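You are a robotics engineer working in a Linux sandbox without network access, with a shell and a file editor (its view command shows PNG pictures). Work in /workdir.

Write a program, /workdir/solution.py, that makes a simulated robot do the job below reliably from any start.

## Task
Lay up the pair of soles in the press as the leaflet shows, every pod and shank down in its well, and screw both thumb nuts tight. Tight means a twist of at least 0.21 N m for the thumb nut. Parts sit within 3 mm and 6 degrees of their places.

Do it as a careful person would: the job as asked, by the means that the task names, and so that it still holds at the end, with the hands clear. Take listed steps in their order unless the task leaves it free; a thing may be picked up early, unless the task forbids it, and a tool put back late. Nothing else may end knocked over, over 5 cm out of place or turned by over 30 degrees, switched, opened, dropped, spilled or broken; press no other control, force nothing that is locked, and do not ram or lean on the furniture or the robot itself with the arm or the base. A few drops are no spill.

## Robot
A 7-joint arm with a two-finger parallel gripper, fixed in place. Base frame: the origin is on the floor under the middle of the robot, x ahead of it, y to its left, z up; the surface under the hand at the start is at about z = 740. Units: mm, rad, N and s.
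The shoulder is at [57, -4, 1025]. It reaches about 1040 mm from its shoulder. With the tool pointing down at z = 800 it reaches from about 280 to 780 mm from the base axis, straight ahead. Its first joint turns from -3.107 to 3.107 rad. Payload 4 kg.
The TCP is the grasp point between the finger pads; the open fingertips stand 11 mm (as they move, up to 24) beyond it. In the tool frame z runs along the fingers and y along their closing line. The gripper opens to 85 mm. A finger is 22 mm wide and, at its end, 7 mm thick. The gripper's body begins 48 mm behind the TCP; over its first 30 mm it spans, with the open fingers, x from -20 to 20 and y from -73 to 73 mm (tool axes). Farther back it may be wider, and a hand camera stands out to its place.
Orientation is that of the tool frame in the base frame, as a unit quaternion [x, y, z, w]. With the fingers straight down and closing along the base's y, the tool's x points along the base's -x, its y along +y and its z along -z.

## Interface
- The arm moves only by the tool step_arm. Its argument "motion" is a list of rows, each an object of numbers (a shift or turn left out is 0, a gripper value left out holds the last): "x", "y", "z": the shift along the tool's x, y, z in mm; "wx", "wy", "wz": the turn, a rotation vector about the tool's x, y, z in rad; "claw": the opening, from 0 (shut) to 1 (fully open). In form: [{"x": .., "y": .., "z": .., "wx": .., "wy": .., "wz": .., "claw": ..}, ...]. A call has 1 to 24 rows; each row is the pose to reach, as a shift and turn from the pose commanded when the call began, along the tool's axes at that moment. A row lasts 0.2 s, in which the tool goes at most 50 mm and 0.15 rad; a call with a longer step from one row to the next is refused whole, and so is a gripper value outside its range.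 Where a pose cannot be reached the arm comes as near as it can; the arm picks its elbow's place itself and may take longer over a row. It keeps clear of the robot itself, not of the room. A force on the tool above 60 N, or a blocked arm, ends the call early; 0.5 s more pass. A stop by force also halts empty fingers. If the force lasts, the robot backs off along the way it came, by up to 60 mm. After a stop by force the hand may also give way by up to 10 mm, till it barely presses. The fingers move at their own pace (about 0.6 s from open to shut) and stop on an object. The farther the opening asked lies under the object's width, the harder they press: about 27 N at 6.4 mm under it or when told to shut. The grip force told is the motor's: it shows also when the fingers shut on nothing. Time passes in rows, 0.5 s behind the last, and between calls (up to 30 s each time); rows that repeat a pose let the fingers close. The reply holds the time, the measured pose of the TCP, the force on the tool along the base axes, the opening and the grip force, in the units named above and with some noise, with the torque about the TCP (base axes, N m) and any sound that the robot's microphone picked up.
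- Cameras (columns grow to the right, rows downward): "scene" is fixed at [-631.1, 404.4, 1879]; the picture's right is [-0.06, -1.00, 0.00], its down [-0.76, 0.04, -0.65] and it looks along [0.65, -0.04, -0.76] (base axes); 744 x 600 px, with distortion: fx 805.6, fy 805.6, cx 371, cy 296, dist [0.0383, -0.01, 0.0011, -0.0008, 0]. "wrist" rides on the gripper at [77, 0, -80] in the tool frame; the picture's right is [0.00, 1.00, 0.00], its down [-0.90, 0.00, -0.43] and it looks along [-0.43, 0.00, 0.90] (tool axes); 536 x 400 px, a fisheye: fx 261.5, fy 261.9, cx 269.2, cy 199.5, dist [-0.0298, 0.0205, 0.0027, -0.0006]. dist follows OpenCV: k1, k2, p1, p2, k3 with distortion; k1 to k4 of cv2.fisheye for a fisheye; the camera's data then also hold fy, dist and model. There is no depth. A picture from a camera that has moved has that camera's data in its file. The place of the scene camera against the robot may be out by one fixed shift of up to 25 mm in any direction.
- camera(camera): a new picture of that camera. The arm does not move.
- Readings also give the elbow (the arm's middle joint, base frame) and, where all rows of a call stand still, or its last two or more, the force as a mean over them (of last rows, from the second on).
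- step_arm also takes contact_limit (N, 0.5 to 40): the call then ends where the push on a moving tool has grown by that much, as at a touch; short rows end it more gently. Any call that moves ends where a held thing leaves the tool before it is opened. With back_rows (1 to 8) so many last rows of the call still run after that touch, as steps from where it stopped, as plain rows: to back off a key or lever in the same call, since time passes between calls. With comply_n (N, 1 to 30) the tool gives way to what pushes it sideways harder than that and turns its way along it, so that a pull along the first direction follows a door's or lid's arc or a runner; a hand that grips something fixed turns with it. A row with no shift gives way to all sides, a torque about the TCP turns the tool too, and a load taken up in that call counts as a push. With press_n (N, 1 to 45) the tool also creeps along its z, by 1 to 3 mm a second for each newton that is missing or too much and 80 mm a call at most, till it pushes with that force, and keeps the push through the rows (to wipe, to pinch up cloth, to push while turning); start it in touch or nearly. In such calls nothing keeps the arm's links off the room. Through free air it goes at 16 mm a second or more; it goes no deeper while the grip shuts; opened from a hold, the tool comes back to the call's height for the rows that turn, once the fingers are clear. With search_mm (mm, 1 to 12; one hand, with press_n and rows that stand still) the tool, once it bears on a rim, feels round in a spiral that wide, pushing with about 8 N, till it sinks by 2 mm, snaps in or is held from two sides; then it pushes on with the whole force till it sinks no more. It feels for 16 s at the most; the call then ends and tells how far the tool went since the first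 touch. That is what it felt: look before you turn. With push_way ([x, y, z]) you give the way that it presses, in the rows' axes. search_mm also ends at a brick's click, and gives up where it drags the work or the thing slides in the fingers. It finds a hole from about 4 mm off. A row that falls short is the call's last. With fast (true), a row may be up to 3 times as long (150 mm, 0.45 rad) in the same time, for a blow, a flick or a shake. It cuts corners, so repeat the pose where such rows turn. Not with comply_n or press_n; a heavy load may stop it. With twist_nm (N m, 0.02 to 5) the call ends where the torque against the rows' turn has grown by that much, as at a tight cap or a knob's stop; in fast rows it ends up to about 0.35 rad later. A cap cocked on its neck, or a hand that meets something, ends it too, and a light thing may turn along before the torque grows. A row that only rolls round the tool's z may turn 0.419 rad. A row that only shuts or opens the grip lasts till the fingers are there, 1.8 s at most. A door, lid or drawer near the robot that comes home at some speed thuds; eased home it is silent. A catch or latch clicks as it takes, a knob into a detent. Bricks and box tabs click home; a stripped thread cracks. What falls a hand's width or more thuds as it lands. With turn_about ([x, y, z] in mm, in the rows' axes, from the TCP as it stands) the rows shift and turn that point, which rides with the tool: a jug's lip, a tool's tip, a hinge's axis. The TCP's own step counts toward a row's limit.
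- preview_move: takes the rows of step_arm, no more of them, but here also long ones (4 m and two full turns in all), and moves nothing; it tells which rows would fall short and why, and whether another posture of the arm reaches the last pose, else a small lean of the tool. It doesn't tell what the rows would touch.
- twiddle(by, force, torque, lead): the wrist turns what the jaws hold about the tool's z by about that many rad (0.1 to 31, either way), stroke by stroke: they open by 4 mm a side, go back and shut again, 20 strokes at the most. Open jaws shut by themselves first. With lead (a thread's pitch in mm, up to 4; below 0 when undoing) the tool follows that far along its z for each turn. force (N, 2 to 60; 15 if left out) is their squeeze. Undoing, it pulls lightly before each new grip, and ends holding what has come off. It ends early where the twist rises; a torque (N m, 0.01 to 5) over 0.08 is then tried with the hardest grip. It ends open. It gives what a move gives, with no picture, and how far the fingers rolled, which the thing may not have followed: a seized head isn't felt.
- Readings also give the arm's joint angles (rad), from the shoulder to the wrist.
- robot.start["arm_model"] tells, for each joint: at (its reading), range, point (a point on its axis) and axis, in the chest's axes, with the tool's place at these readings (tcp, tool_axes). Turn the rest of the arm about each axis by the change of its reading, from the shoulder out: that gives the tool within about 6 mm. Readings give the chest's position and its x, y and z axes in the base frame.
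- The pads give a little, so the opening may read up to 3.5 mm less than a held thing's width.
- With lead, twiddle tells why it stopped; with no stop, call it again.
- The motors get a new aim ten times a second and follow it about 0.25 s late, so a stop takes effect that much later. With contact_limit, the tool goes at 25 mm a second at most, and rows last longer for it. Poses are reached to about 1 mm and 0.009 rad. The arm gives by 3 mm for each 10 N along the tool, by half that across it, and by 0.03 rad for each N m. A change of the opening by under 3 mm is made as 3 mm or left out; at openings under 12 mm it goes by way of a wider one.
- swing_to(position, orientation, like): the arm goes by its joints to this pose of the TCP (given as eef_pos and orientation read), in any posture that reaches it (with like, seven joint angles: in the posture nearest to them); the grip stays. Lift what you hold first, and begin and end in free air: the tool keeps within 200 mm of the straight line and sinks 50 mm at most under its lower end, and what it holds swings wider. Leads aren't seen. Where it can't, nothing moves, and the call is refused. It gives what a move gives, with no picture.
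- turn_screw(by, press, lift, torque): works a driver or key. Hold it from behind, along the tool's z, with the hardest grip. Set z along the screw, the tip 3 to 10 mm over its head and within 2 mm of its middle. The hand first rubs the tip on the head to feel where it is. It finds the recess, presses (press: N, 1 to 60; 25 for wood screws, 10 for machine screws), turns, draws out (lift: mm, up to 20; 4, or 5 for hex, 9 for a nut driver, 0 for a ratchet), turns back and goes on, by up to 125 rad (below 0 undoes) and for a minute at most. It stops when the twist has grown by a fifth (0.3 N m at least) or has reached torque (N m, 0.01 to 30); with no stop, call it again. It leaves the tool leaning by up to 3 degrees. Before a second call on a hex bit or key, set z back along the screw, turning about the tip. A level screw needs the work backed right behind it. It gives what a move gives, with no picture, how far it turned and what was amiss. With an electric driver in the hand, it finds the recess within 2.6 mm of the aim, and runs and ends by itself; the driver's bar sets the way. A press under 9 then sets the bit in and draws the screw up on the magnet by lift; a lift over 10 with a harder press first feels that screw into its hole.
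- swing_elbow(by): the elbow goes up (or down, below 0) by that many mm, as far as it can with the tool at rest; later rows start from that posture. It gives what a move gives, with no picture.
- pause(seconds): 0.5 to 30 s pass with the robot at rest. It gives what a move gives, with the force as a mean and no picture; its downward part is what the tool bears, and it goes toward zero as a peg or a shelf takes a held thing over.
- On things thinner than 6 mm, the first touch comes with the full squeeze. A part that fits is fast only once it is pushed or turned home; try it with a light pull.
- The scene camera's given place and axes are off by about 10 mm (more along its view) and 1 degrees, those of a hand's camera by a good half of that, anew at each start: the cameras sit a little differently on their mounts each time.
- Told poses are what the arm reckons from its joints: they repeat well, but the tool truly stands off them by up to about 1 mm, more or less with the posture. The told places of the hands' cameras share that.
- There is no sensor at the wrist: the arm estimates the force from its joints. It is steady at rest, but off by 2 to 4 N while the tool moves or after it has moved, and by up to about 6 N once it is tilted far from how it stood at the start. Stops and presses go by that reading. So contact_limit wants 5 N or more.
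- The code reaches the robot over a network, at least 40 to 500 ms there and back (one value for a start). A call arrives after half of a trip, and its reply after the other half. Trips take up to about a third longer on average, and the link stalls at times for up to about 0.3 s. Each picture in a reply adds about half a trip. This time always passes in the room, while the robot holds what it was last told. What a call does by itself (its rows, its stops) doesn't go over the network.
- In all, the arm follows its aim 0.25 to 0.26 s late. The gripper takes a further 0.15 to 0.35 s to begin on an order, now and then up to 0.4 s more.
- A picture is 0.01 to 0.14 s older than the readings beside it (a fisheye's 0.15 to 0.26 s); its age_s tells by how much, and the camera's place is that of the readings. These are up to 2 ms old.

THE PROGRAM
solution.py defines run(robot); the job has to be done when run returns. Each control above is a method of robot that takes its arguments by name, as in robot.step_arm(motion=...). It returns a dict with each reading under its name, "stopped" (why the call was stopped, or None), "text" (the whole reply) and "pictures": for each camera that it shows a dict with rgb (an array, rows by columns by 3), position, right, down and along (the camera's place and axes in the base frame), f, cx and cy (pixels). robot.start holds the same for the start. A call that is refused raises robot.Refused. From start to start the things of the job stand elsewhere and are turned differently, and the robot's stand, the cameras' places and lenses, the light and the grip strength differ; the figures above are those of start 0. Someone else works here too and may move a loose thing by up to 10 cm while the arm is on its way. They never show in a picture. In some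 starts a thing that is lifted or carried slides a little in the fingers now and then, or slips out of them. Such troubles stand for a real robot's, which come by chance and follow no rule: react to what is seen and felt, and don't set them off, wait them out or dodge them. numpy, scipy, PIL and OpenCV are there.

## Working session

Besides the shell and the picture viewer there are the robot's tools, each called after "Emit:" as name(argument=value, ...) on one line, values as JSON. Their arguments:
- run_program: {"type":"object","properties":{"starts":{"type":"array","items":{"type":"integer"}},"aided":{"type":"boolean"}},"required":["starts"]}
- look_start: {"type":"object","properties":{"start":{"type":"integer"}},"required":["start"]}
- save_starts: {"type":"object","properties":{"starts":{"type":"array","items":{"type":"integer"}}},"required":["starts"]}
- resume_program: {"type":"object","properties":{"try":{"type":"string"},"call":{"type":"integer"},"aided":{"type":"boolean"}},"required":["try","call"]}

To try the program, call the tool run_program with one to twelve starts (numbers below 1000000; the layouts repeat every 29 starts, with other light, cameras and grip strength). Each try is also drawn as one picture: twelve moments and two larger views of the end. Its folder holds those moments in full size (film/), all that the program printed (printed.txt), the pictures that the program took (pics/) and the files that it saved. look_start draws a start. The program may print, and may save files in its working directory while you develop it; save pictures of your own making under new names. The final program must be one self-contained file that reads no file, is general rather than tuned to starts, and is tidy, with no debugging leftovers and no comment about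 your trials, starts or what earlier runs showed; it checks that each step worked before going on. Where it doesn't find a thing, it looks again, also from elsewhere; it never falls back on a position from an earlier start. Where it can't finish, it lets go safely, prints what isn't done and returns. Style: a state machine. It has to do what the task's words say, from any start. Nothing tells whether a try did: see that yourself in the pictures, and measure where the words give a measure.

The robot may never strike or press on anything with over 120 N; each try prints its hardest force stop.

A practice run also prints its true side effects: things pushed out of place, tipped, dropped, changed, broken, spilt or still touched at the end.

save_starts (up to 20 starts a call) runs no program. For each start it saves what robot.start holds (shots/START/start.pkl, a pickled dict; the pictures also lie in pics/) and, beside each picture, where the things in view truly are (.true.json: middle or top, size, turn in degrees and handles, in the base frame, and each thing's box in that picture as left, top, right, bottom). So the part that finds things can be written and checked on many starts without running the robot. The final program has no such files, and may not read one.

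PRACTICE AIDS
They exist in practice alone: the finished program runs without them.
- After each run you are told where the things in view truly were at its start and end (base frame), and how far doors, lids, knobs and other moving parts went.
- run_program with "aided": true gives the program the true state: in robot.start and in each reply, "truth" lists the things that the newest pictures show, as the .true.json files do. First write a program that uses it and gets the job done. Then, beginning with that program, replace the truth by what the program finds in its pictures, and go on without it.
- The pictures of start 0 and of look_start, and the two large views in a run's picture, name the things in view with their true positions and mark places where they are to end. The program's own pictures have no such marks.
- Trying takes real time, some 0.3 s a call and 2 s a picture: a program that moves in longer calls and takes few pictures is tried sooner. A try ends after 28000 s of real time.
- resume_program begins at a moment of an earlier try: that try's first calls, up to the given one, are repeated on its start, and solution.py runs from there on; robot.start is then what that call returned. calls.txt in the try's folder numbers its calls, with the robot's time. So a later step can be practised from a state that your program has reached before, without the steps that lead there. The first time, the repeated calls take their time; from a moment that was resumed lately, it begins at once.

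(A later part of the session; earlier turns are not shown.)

```bash
cd /workdir && cat src/c_vision.py
```

```text
# ---------------------------------------------------------------- vision

DIRECTIONS = 24


def tip_reach(gap):
    """How far the fingertips stand beyond the TCP at this opening."""
    return np.sqrt(57.5 ** 2 - (min(gap, 85) / 2 - 5.5) ** 2) - 33.0


def hand_blocks(gap):
    """One half of the gripper as (half thickness along x, convex profile in y and z) in the tool frame."""
    y, tip = gap / 2, tip_reach(gap)
    return [(11.0, [(y, tip), (y + 7.8, tip), (y + 9.5, tip - 20), (y + 13, tip - 38), (y, tip - 38)]),
            (13.5, [(y + 2, tip - 38), (y + 13, tip - 38), (y + 31, tip - 48), (y + 32, tip - 58), (y + 2, tip - 52)]),
            (13.5, [(y + 32, tip - 50), (y + 19, tip - 50), (30, -90), (y / 4 + 61, -90)]),
            (19.5, [(y + 2, tip - 43), (y + 8, tip - 39), (y + 14, tip - 46), (18, -80), (7, -75)]),
            (18.0, [(0, -53), (18, -53), (38, -75), (0, -90)]),
            (30.0, [(0, -72), (30, -72), (38, -90), (0, -90)])]


def sample(image, uv, how=cv2.INTER_LINEAR):
    return cv2.remap(image, *np.moveaxis(uv.astype(np.float32), -1, 0).copy(), how)


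def camera_pose(picture):
    U, _, V = np.linalg.svd(np.array([picture['right'], picture['down'], picture['along']], float).T)
    return pose(U @ V, picture['position'])


def table_colour(picture):
    """The commonest bright colour in a picture of the table; it serves as white."""
    logs = np.log(cv2.GaussianBlur(picture['rgb'][:230].astype(np.float32), (0, 0), 1.5) + 4)
    a, b, light = logs[..., 0] - logs[..., 1], logs[..., 2] - logs[..., 1], logs.mean(2)
    lit = light > np.percentile(light, 90) - 0.6
    counts, edges_a, edges_b = np.histogram2d(a[lit], b[lit], bins=60, range=[[-0.2, 0.4], [-0.45, 0.15]])
    i, j = np.unravel_index(cv2.GaussianBlur(counts, (0, 0), 1.5).argmax(), counts.shape)
    near = lit & (np.hypot(a - edges_a[i], b - edges_b[j]) < 0.04)
    return np.exp([np.median(a[near]), 0, np.median(b[near])])


class Fisheye:
    def __init__(self, picture):
        self.focal = np.array([picture['f'], picture['fy']])
        self.centre = np.array([picture['cx'], picture['cy']])
        self.terms = np.r_[picture['dist'][3::-1], 1.0]

    def project(self, points):
        radius = np.hypot(points[..., 0], points[..., 1]) + 1e-9
        angle = np.arctan2(radius, points[..., 2])
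        gain = angle * np.polyval(self.terms, angle ** 2) / radius
        return points[..., :2] * gain[..., None] * self.focal + self.centre

    def rays(self, uv):
        xy = (uv - self.centre) / self.focal
        angle = bent = np.linalg.norm(xy, axis=-1, keepdims=True) + 1e-12
        for _ in range(6):
            angle = bent / np.polyval(self.terms, angle ** 2)
        return np.concatenate([xy / bent * np.sin(angle), np.cos(angle)], axis=-1)


class View:
    """A white-balanced wrist picture with its pose and a mask of the pixels that nothing hides."""

    def __init__(self, picture, tool, mount, gap, white):
        self.lens = Fisheye(picture)
        self.tool = tool
        self.borders = {}
        self.T = tool @ mount
        self.rgb = (picture['rgb'] / white).astype(np.float32)
        logs = np.log(cv2.GaussianBlur(self.rgb, (0, 0), 0.7) + 6)
        self.a, self.b = logs[..., 0] - logs[..., 1], logs[..., 2] - logs[..., 1]
        self.light = np.log(self.rgb.mean(2) + 6)
        usual = cv2.medianBlur(np.clip(self.rgb.mean(2), 0, 255).astype(np.uint8), 61).astype(np.float32)
        self.glare = np.clip(logs.min(2) - np.log(usual + 6) - 0.05, 0, 0.3)
        self.clear = np.zeros(self.light.shape, np.uint8)
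        cv2.circle(self.clear, self.lens.centre.astype(int), int(self.lens.focal[0] * 1.07), 1, -1)
        self.clear[:3] = self.clear[-3:] = self.clear[:, :3] = self.clear[:, -3:] = 0
        for side in (1, -1):
            for half, profile in hand_blocks(gap):
                self.hide(apply(tool, [(x, side * y, z) for x in (-half, half) for y, z in profile]))

    def hide(self, corners):
        """Masks the convex body with these corners."""
        uv = self.pixels(np.linspace(corners[:, None], corners[None], 4).reshape(-1, 3))
        hull = cv2.convexHull(uv.round().astype(np.int32))
        cv2.fillConvexPoly(self.clear, hull, 0)
        cv2.polylines(self.clear, [hull], True, 0, 3)

    def pixels(self, points):
        return self.lens.project(apply(inv(self.T), points))

    def shows(self, points):
        uv = self.pixels(points)
        return sample(self.clear, uv.reshape(len(uv), -1, 2), cv2.INTER_NEAREST).reshape(uv.shape[:-1]) > 0

    def below(self, z):
        return flat(*self.T[:2, 3], z)

    def ground(self, uv, plane, height):
        """Where the rays of these pixels meet a height above the plane, in its frame."""
        T = inv(plane) @ self.T
        rays = self.lens.rays(uv) @ T[:3, :3].T
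        return T[:2, 3] + rays[:, :2] * (height - T[2, 3]) / np.minimum(rays[:, 2:], -1e-3)

    def tone(self, colour):
        """An image in which things of this colour are bright."""
        a, b = self.a, self.b
        if colour == 'blue':
            return 0.6 * (b - a)
        if colour == 'wood':
            return 1.5 * (a - b)
        if colour == 'yellow':
            return 1.5 * (1 - np.exp(b)) + self.glare
        if colour == 'red':
            return a - 0.3 * np.abs(b) + self.glare
        if colour == 'green':
            return -a - 0.6 * b + self.glare
        if colour == 'white':
            return self.light + np.where(b - a < 0.2, 3 * (b - a), 0.8 - (b - a))
        return -self.light

    def edge_pixels(self, colour):
        if colour not in self.borders:
            self.borders[colour] = self.find_edge_pixels(colour)
        return self.borders[colour]

    def find_edge_pixels(self, colour):
        """Pixels on the borders of a colour (or on printed lines), with outward directions and strengths up to 100."""
        if colour == 'print':
            image = cv2.GaussianBlur(self.light, (0, 0), 0.8)
            xx, yy, xy = (cv2.Sobel(image, cv2.CV_32F, *order) / 4 for order in ((2, 0), (0, 2), (1, 1)))
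            strength, angle = 1.5 * (xx + yy + np.hypot(xx - yy, 2 * xy)), np.arctan2(2 * xy, xx - yy) / 2
        else:
            image = cv2.GaussianBlur(self.tone(colour), (0, 0), 0.8)
            x, y = (cv2.Sobel(image, cv2.CV_32F, *order) / -8 for order in ((1, 0), (0, 1)))
            strength, angle = np.hypot(x, y), np.arctan2(y, x)
        out = np.dstack([np.cos(angle), np.sin(angle)])
        uv = np.dstack(np.indices(image.shape)[::-1]).astype(float)
        keep = (strength > 0.02) & (self.clear > 0)
        keep &= (strength >= sample(strength, uv + out)) & (strength >= sample(strength, uv - out))
        return uv[keep], out[keep], (100 * ramp(strength[keep], 0.0, 0.045)).astype(np.uint8)

    def colours(self, points):
        """(a, b, light) at those of the points that show; one row of NaN if none does."""
        uv = self.pixels(points)[self.shows(points)][None]
        if uv.size == 0:
            return np.full((1, 3), np.nan)
        return np.column_stack([sample(image, uv)[0] for image in (self.a, self.b, self.light)])


@dataclass(eq=False)
class Edges:
    """For each point of a shape: where it lies, and the edge found across it in the picture."""
    points: np.ndarray
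    uv: np.ndarray
    out: np.ndarray
    shift: np.ndarray
    found: np.ndarray
    seen: np.ndarray

    def misses(self, lens, in_camera):
        return ((lens.project(apply(in_camera, self.points)) - self.uv) * self.out).sum(1)[self.found]


def trace(view, shape, T, reach):
    """Looks for the shape's edges within reach pixels of where the pose puts them."""
    in_camera = inv(view.T) @ T
    points = shape.points.copy()
    sight = np.linalg.inv(in_camera)[:3, 3] - points
    lower = ((sight * shape.normals).sum(1) > 0) == (sight[:, 2] > -shape.drop / 2)
    points[:, 2] -= shape.drop * lower
    outward = shape.normals + np.outer((shape.drop > 0) * (0.5 - lower), [0, 0, 1.0])
    uv, ahead, outside = (view.lens.project(apply(in_camera, points + step))
                          for step in (0, np.cross([0, 0, 1.0], shape.normals), outward))
    along = (ahead - uv) / np.linalg.norm(ahead - uv, axis=1)[:, None]
    out = np.c_[along[:, 1], -along[:, 0]]
    out *= np.sign(((outside - uv) * out).sum(1) + 1e-9)[:, None]
    steps = np.arange(-np.ceil(reach) - 3, np.ceil(reach) + 3.1, 0.5)
    strip = uv[:, None] + out[:, None] * steps[:, None]

    def slope(image, order=1):
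        profile = sum(sample(image, strip + k * along[:, None], cv2.INTER_CUBIC) for k in (-1, 0, 1)) / 3
        return gaussian_filter1d(profile, 1.7, axis=1, order=order)

    score = np.where((shape.sort == LINE)[:, None], 8 * slope(view.light, 2), 3 * slope(view.light))
    sharpness = score.copy()
    wall = shape.sort == WALL
    if wall.any():
        score[wall] = -2 * slope(view.tone(shape.colour))[wall]
        sharpness[wall] = np.linalg.norm(slope(view.rgb)[wall], axis=2)
    free = cv2.erode(sample(view.clear, strip, cv2.INTER_NEAREST), np.ones((1, 5), np.uint8)) > 0
    liking = np.minimum(score, 0.096 + 0.2 * score) * np.exp(-0.5 * (steps / reach) ** 2) * free
    liking[:, 1:-1] *= (score[:, 1:-1] >= score[:, :-2]) & (score[:, 1:-1] >= score[:, 2:])
    rows = np.arange(len(points))
    best = liking[:, 6:-6].argmax(1) + 6
    seen = free[:, len(steps) // 2]
    found = (score[rows, best] > 0.022) & (liking[rows, best] > 0) & seen
    brightening, window = slope(view.light), np.arange(-6, 6)
    nearest = np.where(wall & (brightening[rows, best - 2] < -0.03), -6, -3)
    farthest = np.where(wall & (brightening[rows, best + 2] > 0.03), 5, 3)
    allowed = (nearest[:, None] <= window) & (window <= farthest[:, None])
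    sharpest = window[np.where(allowed, sharpness[rows[:, None], best[:, None] + window], -1).argmax(1)]
    peaked = (nearest < sharpest) & (sharpest < farthest)
    best = best + sharpest * peaked
    low, mid, high = (np.where(peaked, sharpness[rows, best + k], score[rows, best + k]) for k in (-1, 0, 1))
    shift = steps[best] + 0.25 * np.clip((low - high) / np.minimum(low - 2 * mid + high, -1e-9), -1, 1)
    return Edges(points, uv + out * shift[:, None], out, shift, found, seen)


def settle(misses, z, scales):
    """Robust least squares on pixel misses, with a unit Gaussian prior on the unknowns z."""
    start = misses(z)
    J = np.array([(misses(z + 1e-4 * axis) - start) / 1e-4 for axis in np.eye(len(z))]).T
    for scale in scales:
        miss = misses(z)
        weight = (1 + (miss / scale) ** 2) ** -1.5
        z = z - np.linalg.solve(J.T @ (J * weight[:, None]) + np.eye(len(z)), J.T @ (weight * miss) + z)
    return z


@dataclass(eq=False)
class Fit:
    T: np.ndarray
    seen: float
    match: float
    stretch: np.ndarray


def grade(views, shape, T):
    """The share of the shape that is in view, and the share of that which lies on edges."""
    traced = [trace(view, shape, T, 2) for view in views]
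    seen = np.array([edges.seen for edges in traced])
    hits = np.array([edges.found & (np.abs(edges.shift) < 1) for edges in traced])
    outline = shape.sort == shape.sort[0]
    return seen.mean(), max(hits.sum() / max(seen.sum(), 1), hits[:, outline].sum() / max(seen[:, outline].sum(), 1))


def fit(views, shape, guess, slack, reaches=(7, 4, 2.5, 2), stretch=(0, 0)):
    """Moves the shape onto its edges.

    The slack tells how freely it shifts along and turns about its own axes, and, if it has two more
    entries, how freely it stretches along x and y, as soft things do in the grip.
    """
    axes = np.eye(8)[:len(slack)] * np.array(slack)[:, None]
    axes = axes[axes.any(1)]

    def placed(z):
        step = z @ axes
        return guess @ nudge(step) @ np.diag([*(1 + step[6:] + stretch), 1, 1])

    z = np.zeros(len(axes))
    for reach in reaches:
        traced = [(view, trace(view, shape, placed(z), reach)) for view in views]

        def misses(z):
            return np.concatenate([edges.misses(view.lens, inv(view.T) @ placed(z)) for view, edges in traced])

        z = settle(misses, z, np.geomspace(reach / 2, max(reach / 6, 0.4), 5))
    return Fit(guess @ nudge(z @ axes), *grade(views, shape, placed(z)), (z @ axes)[6:] + stretch)


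def search(view, shape, plane, symmetry=1, count=6, span=480):
    """(score, pose) of where the shape, lying in the plane near its origin, agrees with the picture's edges."""
    size = np.abs(shape.points[:, :2]).max()
    cell = 4.0 if size > 60 else 2.0
    rim = int(size * 1.3 / cell) + 2
    n = int(2 * span / cell)
    corner = -span - rim * cell
    uv, out, strength = view.edge_pixels(shape.colour)
    votes = np.zeros((DIRECTIONS, n + 2 * rim, n + 2 * rim), np.uint8)
    top, foot = shape.points[0, 2], shape.points[0, 2] - shape.drop[0]
    on_top = view.ground(uv, plane, top)
    normals = (view.ground(uv + out[:, ::-1] * [0.5, -0.5], plane, top) - on_top)[:, ::-1] * [1, -1]
    facing = (((inv(plane) @ view.T)[:2, 3] - on_top) * normals).sum(1) > 0
    cells = ((view.ground(uv, plane, np.where(facing, foot, top)[:, None]) - corner) / cell).round().astype(int)
    bins = (np.arctan2(normals[:, 1], normals[:, 0]) / (2 * np.pi) * DIRECTIONS).round().astype(int)
    inside = ((cells >= 0) & (cells < n + 2 * rim)).all(1)
    for turn in (0, DIRECTIONS // 2) if shape.colour == 'print' else (0,):
        np.maximum.at(votes, ((bins[inside] + turn) % DIRECTIONS, *cells[inside].T), strength[inside])
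    votes = np.maximum(votes, maximum_filter(votes, 3, mode='wrap') // 5 * 4)
    grid = np.dstack([*np.indices(votes.shape[1:]) * cell + corner, np.full(votes.shape[1:], top)])
    votes[:, ~view.shows(apply(plane, grid))] = 35
    chosen = np.flatnonzero(shape.sort == shape.sort[0])
    chosen = chosen[::max(1, len(chosen) // 44)]
    best, best_yaw = np.zeros((n, n), np.uint16), np.zeros((n, n))
    for yaw in np.arange(0, 2 * np.pi / symmetry, 1.4 * cell / size) if symmetry else [0.0]:
        offsets = (shape.points[chosen] @ rotz(yaw).T / cell).round().astype(int) + rim
        ways = (np.arctan2(shape.normals[chosen, 1], shape.normals[chosen, 0]) + yaw) / (2 * np.pi) * DIRECTIONS
        total = np.zeros((n, n), np.uint16)
        for (i, j, _), way in zip(offsets, ways.round().astype(int) % DIRECTIONS):
            total += votes[way, i:i + n, j:j + n]
        best_yaw[total > best] = yaw
        np.maximum(best, total, out=best)
    guesses = []
    while len(guesses) < count and best.max() > 50 * len(chosen):
        i, j = np.unravel_index(best.argmax(), best.shape)
        guesses.append((int(best.max()), plane @ flat(i * cell - span, j * cell - span, 0, best_yaw[i, j])))
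        best[max(i - 5, 0):i + 6, max(j - 5, 0):j + 7] = 0
    return guesses


def has_colour(view, kind, side, T):
    """Whether what lies just inside the outline has the colour of this kind of part."""
    points, normals = (array * [1, side] for array in kind.outline)
    a, b, light = np.median(view.colours(apply(T, at_height(points - 4 * normals, kind.wall[0]))), axis=0)
    around = np.median(view.colours(apply(T, at_height(points + 10 * normals, 0)))[:, 2])
    return {'dark': abs(a) < 0.12 and -0.08 < b < 0.3 and light < around - 0.03,
            'white': abs(a) < 0.1 and 0.01 < b < 0.25 and light > around - 0.05,
            'blue': b - a > 0.45,
            'wood': 0.05 < a < 0.32 and -0.45 < b < -0.08,
            'yellow': b < -0.1 and -0.1 < a < -0.45 * b,
            'red': a > 0.14 and abs(b) < 0.6 * a,
            'green': a < -0.1 and b < 0.03}[kind.colour]


def on_table(view, kind, side, T):
    """Whether bare table shows round the outline."""
    points, normals = (array * [1, side] for array in kind.outline)
    around = view.colours(apply(T, at_height(points + 10 * normals, 0)))
    return np.mean(np.hypot(around[:, 0], around[:, 1]) < 0.055) > 0.35


def locate(view, kind, side, guess, marked=False, reaches=(5, 3, 2)):
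    """The fit of a part that lies close to the guess and in the same plane."""
    return fit([view], kind.shape(side, marked), guess, (30, 30, 0, 0, 0, 0.5 * (not kind.round)), reaches)


def confirm(view, part):
    """The fit of a part that still lies where it was seen, or None."""
    found = locate(view, part.kind, part.side, part.T, True, (7, 4, 2.5, 2))
    least = 0.45 if (part.kind.round or part.astray) and has_colour(view, part.kind, part.side, found.T) else 0.7
    return found if found.seen > 0.4 and found.match > least and apart(found.T, part.T) < 8 else None


def fills_well(view, kind, place):
    """Whether the midsole's blue is covered all over the middle of a well."""
    colours = view.colours(apply(place, at_height(np.vstack([kind.outline[0] * share for share in (0.3, 0.65)]), 10)))
    return np.mean(colours[:, 1] < 0.45) > 0.85


def spot(view, kind, side, span=480):
    """The fits of all parts of a kind that lie on the table in this view, best first."""
    guesses = search(view, kind.shape(side, marked=False), view.below(TABLE), kind.symmetry, 4 if kind.sided else 12, span)
    fits = [locate(view, kind, side, guess) for _, guess in guesses]
    fits = [f for f in fits if f.seen >= (0.65 if kind.sided else 0.88) and f.match > 0.75
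            and has_colour(view, kind, side, f.T) and on_table(view, kind, side, f.T)]
    fits.sort(key=lambda f: -f.match)
    return [f for k, f in enumerate(fits) if all(apart(f.T, better.T) > kind.size for better in fits[:k])]


def refit(views, kind, side, guess, reaches=(4, 2.5, 2)):
    """The fit of a part at any height and slant; it counts as level, or as on the table, where that fits as well."""
    shape, spin = kind.shape(side, marked=kind.size > 60), 0.2 * (not kind.round)
    best = fit(views, shape, guess, (15, 15, 15, 0.2, 0.2, spin), reaches)
    x, y, z = apply(best.T, [0, 0, kind.height / 2]) - [0, 0, kind.height / 2]
    if lean_of(best.T) * kind.size < 10:
        level = flat(x, y, TABLE if z < TABLE + 3 else z, yaw_of(best.T))
        found = fit(views, shape, level, (15, 15, 15 * (z >= TABLE + 3), 0, 0, spin), (2.5, 2))
        best = found if found.match > best.match - 0.06 else best
    return best


def spot_astray(views, kind, side, near, span):
    """The fits of parts of a kind that lie near a pose at any height and slant, best first."""
    shape, small = kind.shape(side, marked=False), kind.size < 60
    rings = [(0, 1), (0.28, 6), (0.56, 10), (0.85, 12)] + [(1.2, 12), (np.pi / 2, 12)] * small
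    planes = [pose(rotv([tilt * np.cos(way), tilt * np.sin(way), 0]), (*near[:2, 3], z))
              for z in np.arange(TABLE + 10, PLATE + STUD_TOP, 24)
              for tilt, count in rings for way in np.arange(count) * 2 * np.pi / count]
    slack, fits = (15, 15, 15, 0.2, 0.2, 0.2 * (not kind.round)), []
    for view in views:
        guesses = [guess for plane in planes for guess in search(view, shape, plane, kind.symmetry, 5 if small else 2, span)]
        for guess in [near] + [guess for _, guess in sorted(guesses, key=lambda guess: -guess[0])[:40]]:
            first = fit([view], shape, guess, slack, (7, 4))
            if first.match > 0.5 and has_colour(view, kind, side, first.T):
                fits.append(refit(views, kind, side, first.T, (12, 9, 6, 4, 2.5, 2)))
    fits = [found for found in fits if found.seen > 0.5 and found.match > 0.55
            and apply(found.T, body_points(kind, side))[:, 2].min() > TABLE - 4
            and any(has_colour(view, kind, side, found.T) for view in views)]
    return sorted(fits, key=lambda found: -found.match)


def calibrate(views, mount, press):
    """Finds where the camera truly sits on the hand, and the press, from views of the printed outlines.

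    The views are put right; the third result is the match of the one that agrees least.
    """
    slack = np.r_[[10] * 3, [0.02] * 3, 30, 30, 0.1, np.tile([0.15] * 3 + [0.0003] * 3, len(views))]

    def poses(z):
        x = z * slack
        return mount @ nudge(x[:6]), press @ flat(x[6], x[7], 0, x[8]), x[9:].reshape(-1, 6)

    def misses(z):
        camera, plate, errors = poses(z)
        return np.concatenate([edges.misses(view.lens, inv(view.tool @ nudge(error) @ camera) @ plate)
                               for view, edges, error in zip(views, traced, errors)])

    z = np.zeros(len(slack))
    for _ in range(2):
        fits = [fit([view], PRINT, poses(z)[1], (20, 20, 15, 0.03, 0.03, 0.05), (20, 12, 7, 4, 2.5, 2)) for view in views]
        traced = [trace(view, PRINT, found.T, 2) for view, found in zip(views, fits)]
        for scales in ((30, 10, 5), (3, 1.5, 1), (0.7, 0.5, 0.5)):
            z = settle(misses, z, scales)
        for view in views:
            view.T = view.tool @ poses(z)[0]
    return *poses(z)[:2], min(grade([view], PRINT, poses(z)[1])[1] for view in views)
```

```bash
cd /workdir && ls runs/ | tail -25; tail -60 runs/029_start55/log.txt | cut -c1-250; cat tmp/t21.py; cat tmp/lib.py
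```

```text
027_start18
027_start19
027_start4
027_start7
027_start9
028_start30
028_start36
028_start37
028_start38
028_start39
028_start40
028_start41
028_start43
028_start44
028_start45
028_start47
028_start48
029_start33
029_start49
029_start50
029_start52
029_start53
029_start55
029_start57
029_start67
156    confirm [ -7.2 120.   61.6   0.    0.  -51.8] ([-7.3, 119.9, 61.6, 0.0, 0.0, -51.8], 0.69)
157    shut 29.6 17.9 moved [2.06 0.25 0.  ] 0.76 0.35 [0.68 1.32] J [1.05 0.48]
157    set down at [ 11.2 197.1 -12.    0.    0.  -51.8]
157    stopped: stopped in row 6: the held thing left the tool; the commanded pose is now the measured one force [-0.5  0.4  1.1] z 864.2
157    off by [ 56.08  52.88 -73.77   0.     0.    -1.04] 
157    stopped: stopped in row 6: the held thing left the tool; the commanded pose is now the measured one force [-0.5  0.4  1.1] z 864.2
157 !! setback in set_down stopped in row 6: the held thing left the tool; the commanded pose is now the measured one
157    lost at [  3.9 120.   86.9   0.   -0.2   7.6] 22.9
158    missed thumb nut [  3.9 120.  -12.    0.    0.    7.6]
159    missed thumb nut [  3.9 120.  -12.    0.    0.    7.6]
160    missed thumb nut [  3.9 120.  -12.    0.    0.    7.6]
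160    astray at ([-11.9, 124.8, 63.0, 1.7, 39.6, -45.3], 0.83) ([-7.7, 120.1, 60.9, 0.0, 0.0, -47.3], 0.82)
160    stage with [-1.01  0.01  0.02] 29.4 True
160 == thumb nut (left) [-11.9 124.8  63.    1.7  39.6 -45.3] r 512.32
161    stage with [ 0.05 -0.    0.  ] 29.4 True
161 == thumb nut (left) [ -7.5 120.1  61.2   0.    0.  -45.3] r 515.58
162    confirm [ -7.2 119.9  61.6   0.    0.  -45.3] ([-7.1, 119.7, 61.6, 0.0, 0.0, -45.3], 0.58)
163    shut 29.6 17.7 moved [0.95 0.7  0.  ] 0.75 0.24 [0.83 2.23] J [1.04 0.57]
163    set down at [ -6.4 179.4 -12.    0.    0.  -45.3]
163    stopped: stopped in row 5: the held thing left the tool; the commanded pose is now the measured one force [-0.9 -0.9  0.9] z 864.9
163    off by [ 37.29  48.72 -71.26   0.01   0.01  -1.06] 
163    stopped: stopped in row 5: the held thing left the tool; the commanded pose is now the measured one force [-0.9 -0.9  0.9] z 864.9
163 !! setback in set_down stopped in row 5: the held thing left the tool; the commanded pose is now the measured one
163    lost at [-14.6 119.   87.    0.3  -0.2  15.2] 20.8
164    missed thumb nut [-14.6 119.  -12.    0.    0.   15.2]
165    missed thumb nut [-14.6 119.  -12.    0.    0.   15.2]
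166    missed thumb nut [-14.6 119.  -12.    0.    0.   15.2]
166    astray at ([-7.3, 120.0, 61.3, 0.0, 0.0, -48.2], 0.73) ([-7.3, 120.0, 61.2, 0.0, 0.0, -47.6], 0.73)
166    stage with [-0. -0.  0.] 29.4 True
166 == thumb nut (left) [ -7.3 120.   61.3   0.    0.  -48.2] r 515.85
167    confirm [ -7.3 120.1  61.6   0.    0.  -48.2] ([-7.4, 119.8, 61.6, 0.0, 0.0, -48.2], 0.65)
168    shut 29.1 17.8 moved [ 0.1  -0.23  0.  ] 0.74 0.47 [0.1  1.49] J [1.04 0.53]
168    set down at [ -6.4 179.4 -12.    0.    0.  -48.2]
168    stopped: stopped in row 5: the force on the tool passed its limit at 60 N (the readings are from after the stop); the commanded pose is now the measured one force [-0.9  1.8  5.5] z 851.8
168    off by [ 43.4   40.42 -59.02  -0.    -0.    -1.05] 
168    stopped: stopped in row 5: the force on the tool passed its limit at 60 N (the readings are from after the stop); the commanded pose is now the measured one force [-0.9  1.8  5.5] z 851.8
168 !! setback in set_down stopped in row 5: the force on the tool passed its limit at 60 N (the readings are from after the stop); the commanded pose is now the measured one
168    lost at [ -8.1 119.6  74.4  -0.3   0.2  11.8] 22.9
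168    off by [-0.8   0.01  8.7  -0.   -0.01 -0.  ] r_force: 0.0
joint angles: [1.491, 0.716, 0.881, 1.464, -0.557, 1.234, 0.447]
elbow: [90.0, 278.0, 1339.1]
joints allow a turn about the tool's z of: [3.84, -3.84]
chest position: [-0.1, 0.1, 1024.7]
chest axes: [[1.0, 0.0, 0.0], [0.0, 1.0, 0.0], [0.0, 0.0, 1.0]]
stops so far: 1, the hardest at 60 N
169    missed thumb nut [ -8.1 119.6 -12.    0.    0.   11.8]
170    missed thumb nut [ -8.1 119.6 -12.    0.    0.   11.8]
171    missed thumb nut [ -8.1 119.6 -12.    0.    0.   11.8]
171    astray at ([-8.7, 119.1, 63.0, -8.8, 3.3, -45.4], 0.79) ([-2.9, 122.6, 64.3, 31.1, -4.4, -48.2], 0.79)
171    stage with [ 0.05  0.01 -0.03] 29.4 True
171 == thumb nut (left) [ -8.7 119.1  63.   -8.8   3.3 -45.4] r 514.27
172    stage with [ 0.05 -0.    0.  ] 29.4 True
172 == thumb nut (left) [ -7.1 119.8  62.3   0.    0.  -45. ] r 515.97
173    confirm [ -7.1 119.8  62.2   0.    0.  -45. ] ([-6.6, 120.0, 62.2, 0.0, 0.0, -45.0], 0.56)
174    shut 29.1 17.4 moved [ 1.91 -0.08  0.  ] 0.74 0.28 [ 0.51 -0.31] J [1.04 0.57]
174    set down at [-24.1 197.  -12.    0.    0.  -45. ]
174    stopped: stopped in row 5: the held thing left the tool; the commanded pose is now the measured one force [-0.6  0.  -0.6] z 864.4
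174    off by [ 70.7   38.6  -73.73   0.     0.    -1.05] 
174    stopped: stopped in row 5: the held thing left the tool; the commanded pose is now the measured one force [-0.6  0.  -0.6] z 864.4
174 !! setback in set_down stopped in row 5: the held thing left the tool; the commanded pose is now the measured one
exec(open('/workdir/tmp/lib.py').read())
for d in sorted(glob.glob('runs/029*')+glob.glob('runs/028*')):
    S=pickle.load(open(d+'/snaps.pkl','rb')); cs=sorted(S); out=[]
    for a,b in zip(cs,cs[1:]):
        if S[a][0]=='run_down':
            ja,jb=snapjob(d,a),snapjob(d,b); out.append(np.round([ja.arm.T[2,3],jb.arm.T[2,3]-ja.arm.T[2,3],apart(ja.arm.T,jb.arm.T),ja.arm.force[2]],1).tolist())
    print(d[5:],out,[l.split()[4] for l in open(d+'/log.txt') if 'twiddle' in l])
import sys,json,glob,os,pickle,time
import numpy as np
from PIL import Image
np.set_printoptions(precision=3,suppress=True,linewidth=200)
for _f in sorted(glob.glob('/workdir/src/*.py')): exec(compile(open(_f).read(),_f,'exec'))
def load(f):
    d=json.load(open(f.replace('.png','.json'))); d['rgb']=np.array(Image.open(f).convert('RGB')); return d
_a=np.radians(25.46); MT=pose(np.array([[0,1,0],[-np.cos(_a),0,-np.sin(_a)],[-np.sin(_a),0,np.cos(_a)]]).T,[77,0,-80])
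def mkview(f,mount=MT,gap=85,white=None):
    d=load(f); return View(d,camera_pose(d)@inv(MT),mount,gap,table_colour(d) if white is None else white)
def save(ims,cols,f='/workdir/tmp/a.png'):
    h=max(i.shape[0] for i in ims); w=max(i.shape[1] for i in ims); rows=(len(ims)+cols-1)//cols
    W=np.zeros((h*rows,w*cols,3),np.uint8)
    for k,i in enumerate(ims): W[(k//cols)*h:(k//cols)*h+i.shape[0],(k%cols)*w:(k%cols)*w+i.shape[1]]=i
    Image.fromarray(W).save(f)
def draw(v,items,scale=2,box=None,mask=True):
    im=np.clip(255*(v.rgb/255)**0.7,0,255).astype(np.uint8)
    if mask: im[v.clear==0]=im[v.clear==0]*0.7+np.array([40,0,40])
    im=cv2.resize(im,None,fx=scale,fy=scale,interpolation=cv2.INTER_CUBIC)
    for shape,T in items:
        e=trace(v,shape,T,2); u=v.pixels(apply(T,e.points))
        for p,o,s,d in zip(u,e.found,e.seen,e.shift):
            if s: cv2.circle(im,tuple(((p+0.5)*scale-0.5).round().astype(int)),1,(0,255,255) if o and abs(d)<1 else (255,0,255),-1)
    if box is not None: im=im[int(box[1]*scale):int(box[3]*scale),int(box[0]*scale):int(box[2]*scale)]
    return im
def ortho(v,Tf,xr,yr,z,res):
    X,Y=np.meshgrid(np.arange(xr[0],xr[1],res),np.arange(yr[1],yr[0],-res))
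    return np.clip(255*(np.maximum(sample(v.rgb,v.pixels(apply(Tf,np.stack([X,Y,np.full_like(X,z)],-1))),cv2.INTER_CUBIC),0)/255)**.7,0,255).astype(np.uint8)
def crop(v,P,half,n=300,gam=0.6):
    c=apply(inv(v.T),P); z=c/np.linalg.norm(c); up=v.T[:3,:3].T@[0,0,1.]
    x=np.cross(z,up); x/=np.linalg.norm(x); y=np.cross(z,x)
    a,b=np.meshgrid(np.linspace(-half,half,n),np.linspace(-half,half,n))
    im=sample(v.rgb,v.lens.project(c+a[...,None]*x+b[...,None]*y),cv2.INTER_CUBIC)
    return np.clip(255*(np.maximum(im,0)/255.)**gam,0,255).astype(np.uint8)
def truth(n):
    out={}
    for f in sorted(glob.glob(f'/workdir/shots/{n%29}/pics/*.true.json')):
        for t in json.load(open(f))['things']: out[(t['name'],round(t['centre'][0]),round(t['centre'][1]))]=t
    return list(out.values())
def xyy(T): return np.r_[T[:3,3],np.degrees(yaw_of(T))].round(1)
def runviews(d):
    c=np.load(d+'/calib.npz'); vs=[]
    for f in sorted(glob.glob(d+'/pics/*wrist.png'))[1:]:
        p=load(f); v=View(p,camera_pose(p)@inv(c['told']),c['mount'],85,c['white']); v.f=f; vs.append(v)
    return c,vs
KINDS_=[OUTSOLE,MIDSOLE,BOARD,SHANK,HEEL_POD,BALL_POD,SMALL_POD,BAR,NUT]
def pic(d,n):
    """picture number n (as logged) of a run"""
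    c=np.load(d+'/calib.npz'); L=pickle.load(open(d+'/looks.pkl','rb'))
    p=load(sorted(glob.glob(d+'/pics/*wrist.png'))[n])
    return View(p,camera_pose(p)@inv(c['told']),c['mount'],L[n-1][0],c['white'])
def pic(d,n):
    c=np.load(d+'/calib.npz'); L=pickle.load(open(d+'/looks.pkl','rb'))
    p=load(sorted(glob.glob(d+'/pics/*wrist.png'))[-len(L):][n-1])
    return View(p,camera_pose(p)@inv(c['told']),c['mount'],L[n-1][0],c['white'])
import io
def log(*a): print(*a)
def snapjob(d,call=None,state=None,k=0):
    S=pickle.load(open(d+'/snaps.pkl','rb'))
    if call is None: call=[c for c,v in S.items() if v[0]==state][k]
    job=Job.__new__(Job)
    class U(pickle.Unpickler):
        def persistent_load(s,k):
            if k[0]=='M': return getattr(job,k[1:])
            return None if k=='robot' else globals()[k[1:]] if k[0]=='C' else next(x for x in STOCK if x.name==k[1:])
    dd,name=U(io.BytesIO(S[call][2])).load(); job.__dict__.update(dd); return job
def pic(d,n):
    c=np.load(d+'/calib.npz'); fs=sorted(glob.glob(d+'/pics/*wrist.png'),key=lambda f:int(os.path.basename(f).split('_')[0]))
    if os.path.exists(d+'/looks.pkl'):
        L=pickle.load(open(d+'/looks.pkl','rb')); gap=L[n-1][0]
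        f=fs[n] if int(os.path.basename(fs[0]).split('_')[0])==0 and len(fs)>len(L) else fs[-len(L):][n-1]
    else: gap=85; f=fs[n]
    p=load(f)
    return View(p,camera_pose(p)@inv(c['told']),c['mount'],gap,c['white'])
def rebuild(d,ns,table_at=12):
    c=np.load(d+'/calib.npz'); job=Job.__new__(Job)
    job.press,job.leaflet,job.table=c['press'],c['leaflet'],None
    job.todo=leaflet_steps(); job.loose,job.placed,job.setbacks=[],[],[]; job.part=None
    for n in ns:
        job.note(pic(d,n))
        if n==table_at: job.table=Table(np.vstack([apply(job.press, at_height(PLATE_OUTLINE[0], 0)),*(apply(p.T, body_points(p.kind, p.side)) for p in job.loose)]))
    return job
def plan_map(job,extra=(),s=0.8):
    W=np.full((int(1100*s),int(1700*s),3),255,np.uint8)
    def px(P): P=np.asarray(P,float); return np.c_[(1000-P[:,1])*s,(1000-P[:,0])*s].round().astype(np.int32)
    for r in (330,500,650,720): cv2.polylines(W,[px(circle(60,0,r,90)[0])],True,(220,220,220),1)
    cv2.polylines(W,[px(job.table.hull[:,0])],True,(0,160,0),1)
    cv2.polylines(W,[px(apply(job.press,at_height(PLATE_OUTLINE[0],0)))],True,(0,0,0),1)
    cv2.polylines(W,[px(apply(job.leaflet,at_height(rectangle(75,0,150,430,2,2,0)[0],0)))],True,(0,0,0),1)
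    for p in job.loose+job.placed: cv2.polylines(W,[px(apply(p.T,at_height(p.kind.outline[0]*[1,p.side],0)))],True,(255,0,0) if p.missed else (0,0,255),1)
    for k,sd,T in extra: cv2.polylines(W,[px(apply(T,at_height(k.outline[0]*[1,sd],0)))],True,(255,0,255),1)
    return W
```

```bash
cd /workdir && python tmp/t21.py 2>&1 | tail -50; grep -n twiddle runs/029_start55/calls.txt | head -20
```

```text
028_start30 [[850.0, -6.6, 0.3, 3.1], [849.1, -4.8, 0.6, 1.8]] ['15.88', '12.57', '5.72', '15.88', '12.57', '5.72', '3.33', '3.63', '3.35', '0.19']
028_start36 [[849.2, -4.8, 1.5, 2.4], [849.4, -3.9, 1.1, 1.7]] ['0.51', '15.18', '12.57', '5.93', '16.06', '12.57', '5.55', '2.86', '3.96', '0.31', '0.23']
028_start37 [[849.1, -4.9, 0.2, 7.9], [849.4, -5.0, 0.3, 2.5]] ['15.88', '12.57', '5.72', '15.71', '9.62', '8.85', '3.33', '3.54', '0.02', '0.17']
028_start38 [] []
028_start39 [[849.4, -4.6, 0.9, 6.8], [850.1, -3.8, 0.4, 2.8]] ['16.06', '12.57', '5.55', '12.93', '12.57', '8.67', '3.33', '3.72', '0.04', '0.02']
028_start40 [[849.5, -3.0, 1.4, 4.2], [850.0, -3.5, 1.6, 2.1]] ['12.76', '9.43', '11.99', '12.74', '10.61', '0.68', '10.14', '3.53', '3.54', '0.02', '0.02']
028_start41 [[849.6, -4.2, 1.0, 4.6], [849.2, -4.6, 0.6, 3.8]] ['15.88', '12.57', '5.72', '15.88', '12.57', '5.72', '3.33', '3.54', '0.', '0.02']
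028_start43 [[849.2, -12.5, 0.3, 1.4], [849.5, -11.8, 0.6, 4.0]] ['15.71', '12.58', '5.88', '15.88', '12.57', '5.72', '3.16', '3.82', '0.02', '0.02']
028_start44 [[848.9, -6.3, 0.4, 1.7], [849.1, -5.3, 0.4, 2.9]] ['16.06', '12.57', '5.55', '10.14', '0.93', '15.36', '7.75', '2.88', '3.72', '6.65', '0.04']
028_start45 [[849.7, -6.5, 1.7, 0.7], [849.7, -7.8, 1.4, 4.0]] ['7.24', '15.18', '11.75', '15.88', '12.57', '5.72', '3.32', '3.86', '0.02', '0.02']
028_start47 [[849.5, -4.6, 0.2, 3.9], [849.4, -4.4, 0.8, 5.3]] ['15.88', '12.57', '5.72', '16.06', '12.57', '5.55', '3.02', '3.54', '0.02', '0.02']
028_start48 [[848.8, -5.4, 0.4, 10.3], [849.3, -4.8, 0.4, 1.2]] ['16.06', '12.57', '5.55', '16.06', '12.57', '5.55', '3.02', '3.7', '0.14', '0.02']
029_start33 [[849.7, -4.7, 0.3, 4.6], [850.2, -4.6, 0.7, 4.4]] ['16.06', '12.57', '5.55', '16.06', '12.57', '5.55', '2.86', '4.31', '0.37', '0.19']
029_start49 [[849.6, -5.9, 0.3, 1.9], [849.6, -5.9, 0.1, 6.5]] ['15.71', '12.57', '5.9', '16.06', '12.57', '5.55', '3.33', '3.81', '0.02', '0.14']
029_start50 [[848.5, -3.4, 0.7, -0.4], [849.2, -6.2, 0.4, -1.1]] ['16.06', '12.57', '5.55', '16.23', '12.57', '5.38', '3.16', '3.37', '0.37', '0.02']
029_start52 [] []
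029_start53 [[849.4, -7.0, 1.2, 1.9], [849.1, -5.2, 1.8, 7.1]] ['9.2', '12.22', '12.57', '16.06', '12.57', '5.55', '2.86', '3.89', '0.02', '0.02']
029_start55 [[850.1, 2.4, 0.3, 5.8]] ['16.06', '12.57', '4.12']
029_start57 [[849.3, -6.1, 0.5, 1.1], [849.9, -5.9, 0.9, 2.9]] ['15.71', '12.57', '5.9', '15.88', '12.57', '5.72', '3.25', '3.25', '0.04', '0.02']
029_start67 [[849.7, -5.0, 1.3, 0.3], [849.4, -5.7, 1.4, 4.7]] ['15.71', '12.57', '5.9', '15.71', '12.57', '5.9', '3.37', '3.81', '0.02', '0.02']
409:409 830.1 s twiddle
410:410 894.2 s twiddle
411:411 935.0 s twiddle
```

```bash
cd /workdir && grep -n -B12 -A14 twiddle runs/029_start55/log.txt | cut -c1-330 | head -60; sed -n 400,416p runs/029_start55/calls.txt; ls runs/029_start55; cat runs/029_start55/printed.txt | tail -5
```

```text
176-125    goal cost 0.45 0.
177-126    in hand [-0.97  0.04 -0.  ] [-0.    0.41  0.17] 0.52 0.98
178-126    seat 5.31 [-0.25  0.08  5.31 -0.06  0.04  0.01] [-1.6 -0.4 -1.4]
179-126    stopped: stopped in row 2: it sank and bears again, or is held from two sides; the commanded pose is now the measured one force [ 0.2 -0.5 -2. ] z 827.7
180-126    felt round [-1.12  0.94  0.24 -0.42 -1.48 -0.24]
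181-127    lies [-0.79  0.72  0.   -0.  ] 1. 0.99
182-127 == thumb nut (left) [-196.2  448.   -12.     0.     0.   -44.9] r 537.8
183-129    confirm [-196.2  448.   -12.     0.     0.   -44.9] ([-195.6, 448.0, -12.0, 0.0, 0.0, -44.9], 0.91)
184-130    shut 29.6 17.9 moved [-0.19  0.02  0.  ] 0.79 0.94 [1.01 0.71] J [ 0.86 -0.29]
185-130    goal cost 0.01 15.
186-131    in hand [-0.06  0.04  0.03] [0.   0.32 0.  ] 0.78 0.94
187-131    seat 7.49 [-0.27 -0.79  7.49 -0.12  0.06 -0.03] [-2.4 -3.3  5.8]
188:131    twiddle 20 0.06 16.06 6 None 44.5
189:131    twiddle 18.12 0.06 12.57 5 None 44.5
190-131    stopped: the grip shut on nothing force [ 1.2 -0.3  0.3] z 852.5
191:131    twiddle 5.56 0.06 4.12 3 None 0.
192-131 !! setback in run_down the grip shut on nothing
193-134    astray at ([-7.8, 119.4, 61.4, 0.0, 0.0, -43.5], 0.76) ([-7.8, 119.4, 61.4, 0.0, 0.0, -50.6], 0.76)
194-134    stage with [ 0.08 -0.    0.  ] 29.4 True
195-134 == thumb nut (left) [ -7.8 119.4  61.4   0.    0.  -43.5] r 515.17
196-135    confirm [ -7.8 119.4  61.5   0.    0.  -43.5] ([-7.8, 119.2, 61.5, 0.0, 0.0, -43.5], 0.62)
197-136    shut 29.9 20.5 moved [ 0.52 -0.51  0.  ] 0.75 0.39 [0.33 2.25] J [ 0.91 -0.09]
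198-136    set down at [-24.1 197.  -12.    0.    0.  -43.5]
199-136    stopped: stopped in row 6: the held thing left the tool; the commanded pose is now the measured one force [ 0.3  0.1 -0.4] z 864.4
200-136    off by [ 73.03  37.73 -74.64  -0.     0.    -1.04] 
201-136    stopped: stopped in row 6: the held thing left the tool; the commanded pose is now the measured one force [ 0.3  0.1 -0.4] z 864.4
202-136 !! setback in set_down stopped in row 6: the held thing left the tool; the commanded pose is now the measured one
203-136    lost at [  2.7 118.7  87.3   0.1  -0.3  16. ] 21.6
204-137    missed thumb nut [  2.7 118.7 -12.    0.    0.   16. ]
205-138    missed thumb nut [  2.7 118.7 -12.    0.    0.   16. ]
400 751.9 s step_arm
401 752.0 s camera
402 754.0 s step_arm
403 755.3 s step_arm
404 755.4 s camera
405 760.7 s step_arm
406 760.8 s camera
407 762.4 s step_arm
408 764.6 s step_arm
409 830.1 s twiddle
410 894.2 s twiddle
411 935.0 s twiddle
412 937.0 s step_arm
413 939.0 s step_arm
414 939.0 s camera
415 943.0 s step_arm
416 943.0 s camera
calib.npz
calls.txt
film
film.png
log.txt
looks.pkl
pics
printed.txt
snaps.pkl
solution.py
Stopped, as stopped in row 5: the held thing left the tool; the commanded pose is now the measured one. Not done: thumb nut (left), thumb nut (right), tightening the nuts.
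```

```bash
cd /workdir && grep -h twiddle runs/028_start{36,40,43,44,45}/log.txt runs/029_start{53,50}/log.txt | cut -c1-200
```

```text
113    twiddle 20 0.06 0.51 2 None 44.4
113    twiddle 20 0.06 15.18 6 None 44.4
113    twiddle 18.49 0.06 12.57 5 None 44.4
113    twiddle 5.92 0.06 5.93 3 None 44.4
118    twiddle 20 0.06 16.06 6 None 44.8
118    twiddle 18.12 0.06 12.57 5 None 44.8
118    twiddle 5.56 0.06 5.55 3 None 44.8
120    twiddle 8 0.06 2.86 3 None 44.4
121    twiddle 8 0.3 3.96 4 None 44.4
122    twiddle 8 0.3 0.31 2 None 44.4
123    twiddle 8 0.26 0.23 2 None 45.1
131    twiddle 20 0.06 12.76 7 None 43.9
131    twiddle 20 0.06 9.43 8 None 43.9
131    twiddle 12. 0.06 11.99 5 None 43.9
136    twiddle 20 0.06 12.74 5 None 44.5
136    twiddle 20 0.06 10.61 6 None 43.9
136    twiddle 10.83 0.06 0.68 2 None 43.9
136    twiddle 10.15 0.06 10.14 5 None 43.9
138    twiddle 8 0.06 3.53 6 None 44.5
139    twiddle 8 0.3 3.54 4 None 44.9
140    twiddle 8 0.3 0.02 2 None 43.9
141    twiddle 8 0.26 0.02 2 None 44.5
113    twiddle 20 0.06 15.71 6 None 44.
113    twiddle 18.47 0.06 12.58 7 None 44.
113    twiddle 5.89 0.06 5.88 3 None 44.
118    twiddle 20 0.06 15.88 6 None 44.8
118    twiddle 18.3 0.06 12.57 5 None 44.4
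118    twiddle 5.73 0.06 5.72 3 None 44.4
120    twiddle 8 0.06 3.16 5 None 44.
121    twiddle 8 0.3 3.82 4 None 44.
122    twiddle 8 0.3 0.02 2 None 45.2
123    twiddle 8 0.26 0.02 2 None 44.
118    twiddle 20 0.06 16.06 6 None 44.4
118    twiddle 18.12 0.06 12.57 5 None 44.4
118    twiddle 5.56 0.06 5.55 3 None 44.4
123    twiddle 20 0.06 10.14 8 None 44.4
123    twiddle 20 0.06 0.93 2 None 44.4
123    twiddle 20 0.06 15.36 6 None 44.4
123    twiddle 7.76 0.06 7.75 4 None 44.4
125    twiddle 8 0.06 2.88 3 None 44.9
126    twiddle 8 0.3 3.72 4 None 45.5
127    twiddle 8 0.3 6.65 7 None 44.9
128    twiddle 8 0.26 0.04 2 None 44.4
115    twiddle 20 0.06 7.24 7 None 44.4
115    twiddle 20 0.06 15.18 6 None 44.4
115    twiddle 11.75 0.06 11.75 5 None 44.4
120    twiddle 20 0.06 15.88 6 None 44.9
120    twiddle 18.3 0.06 12.57 5 None 44.9
120    twiddle 5.73 0.06 5.72 6 None 44.9
122    twiddle 8 0.06 3.32 4 None 44.4
123    twiddle 8 0.3 3.86 4 None 44.4
124    twiddle 8 0.3 0.02 2 None 45.1
125    twiddle 8 0.26 0.02 2 None 45.1
120    twiddle 20 0.06 9.2 7 None 44.9
120    twiddle 20 0.06 12.22 5 None 44.9
120    twiddle 12.77 0.06 12.57 5 None 44.4
125    twiddle 20 0.06 16.06 6 None 43.9
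125    twiddle 18.12 0.06 12.57 5 None 43.9
125    twiddle 5.56 0.06 5.55 5 None 43.9
127    twiddle 8 0.06 2.86 3 None 44.4
128    twiddle 8 0.3 3.89 4 None 44.9
129    twiddle 8 0.3 0.02 2 None 43.9
130    twiddle 8 0.26 0.02 2 None 43.9
120    twiddle 20 0.06 16.06 6 None 44.4
120    twiddle 18.12 0.06 12.57 5 None 44.4
120    twiddle 5.56 0.06 5.55 4 None 44.4
125    twiddle 20 0.06 16.23 6 None 44.
125    twiddle 17.95 0.06 12.57 5 None 44.
125    twiddle 5.38 0.06 5.38 5 None 44.
127    twiddle 8 0.06 3.16 3 None 44.4
128    twiddle 8 0.3 3.37 3 None 44.
129    twiddle 8 0.3 0.37 2 None 45.2
130    twiddle 8 0.26 0.02 2 None 44.
```

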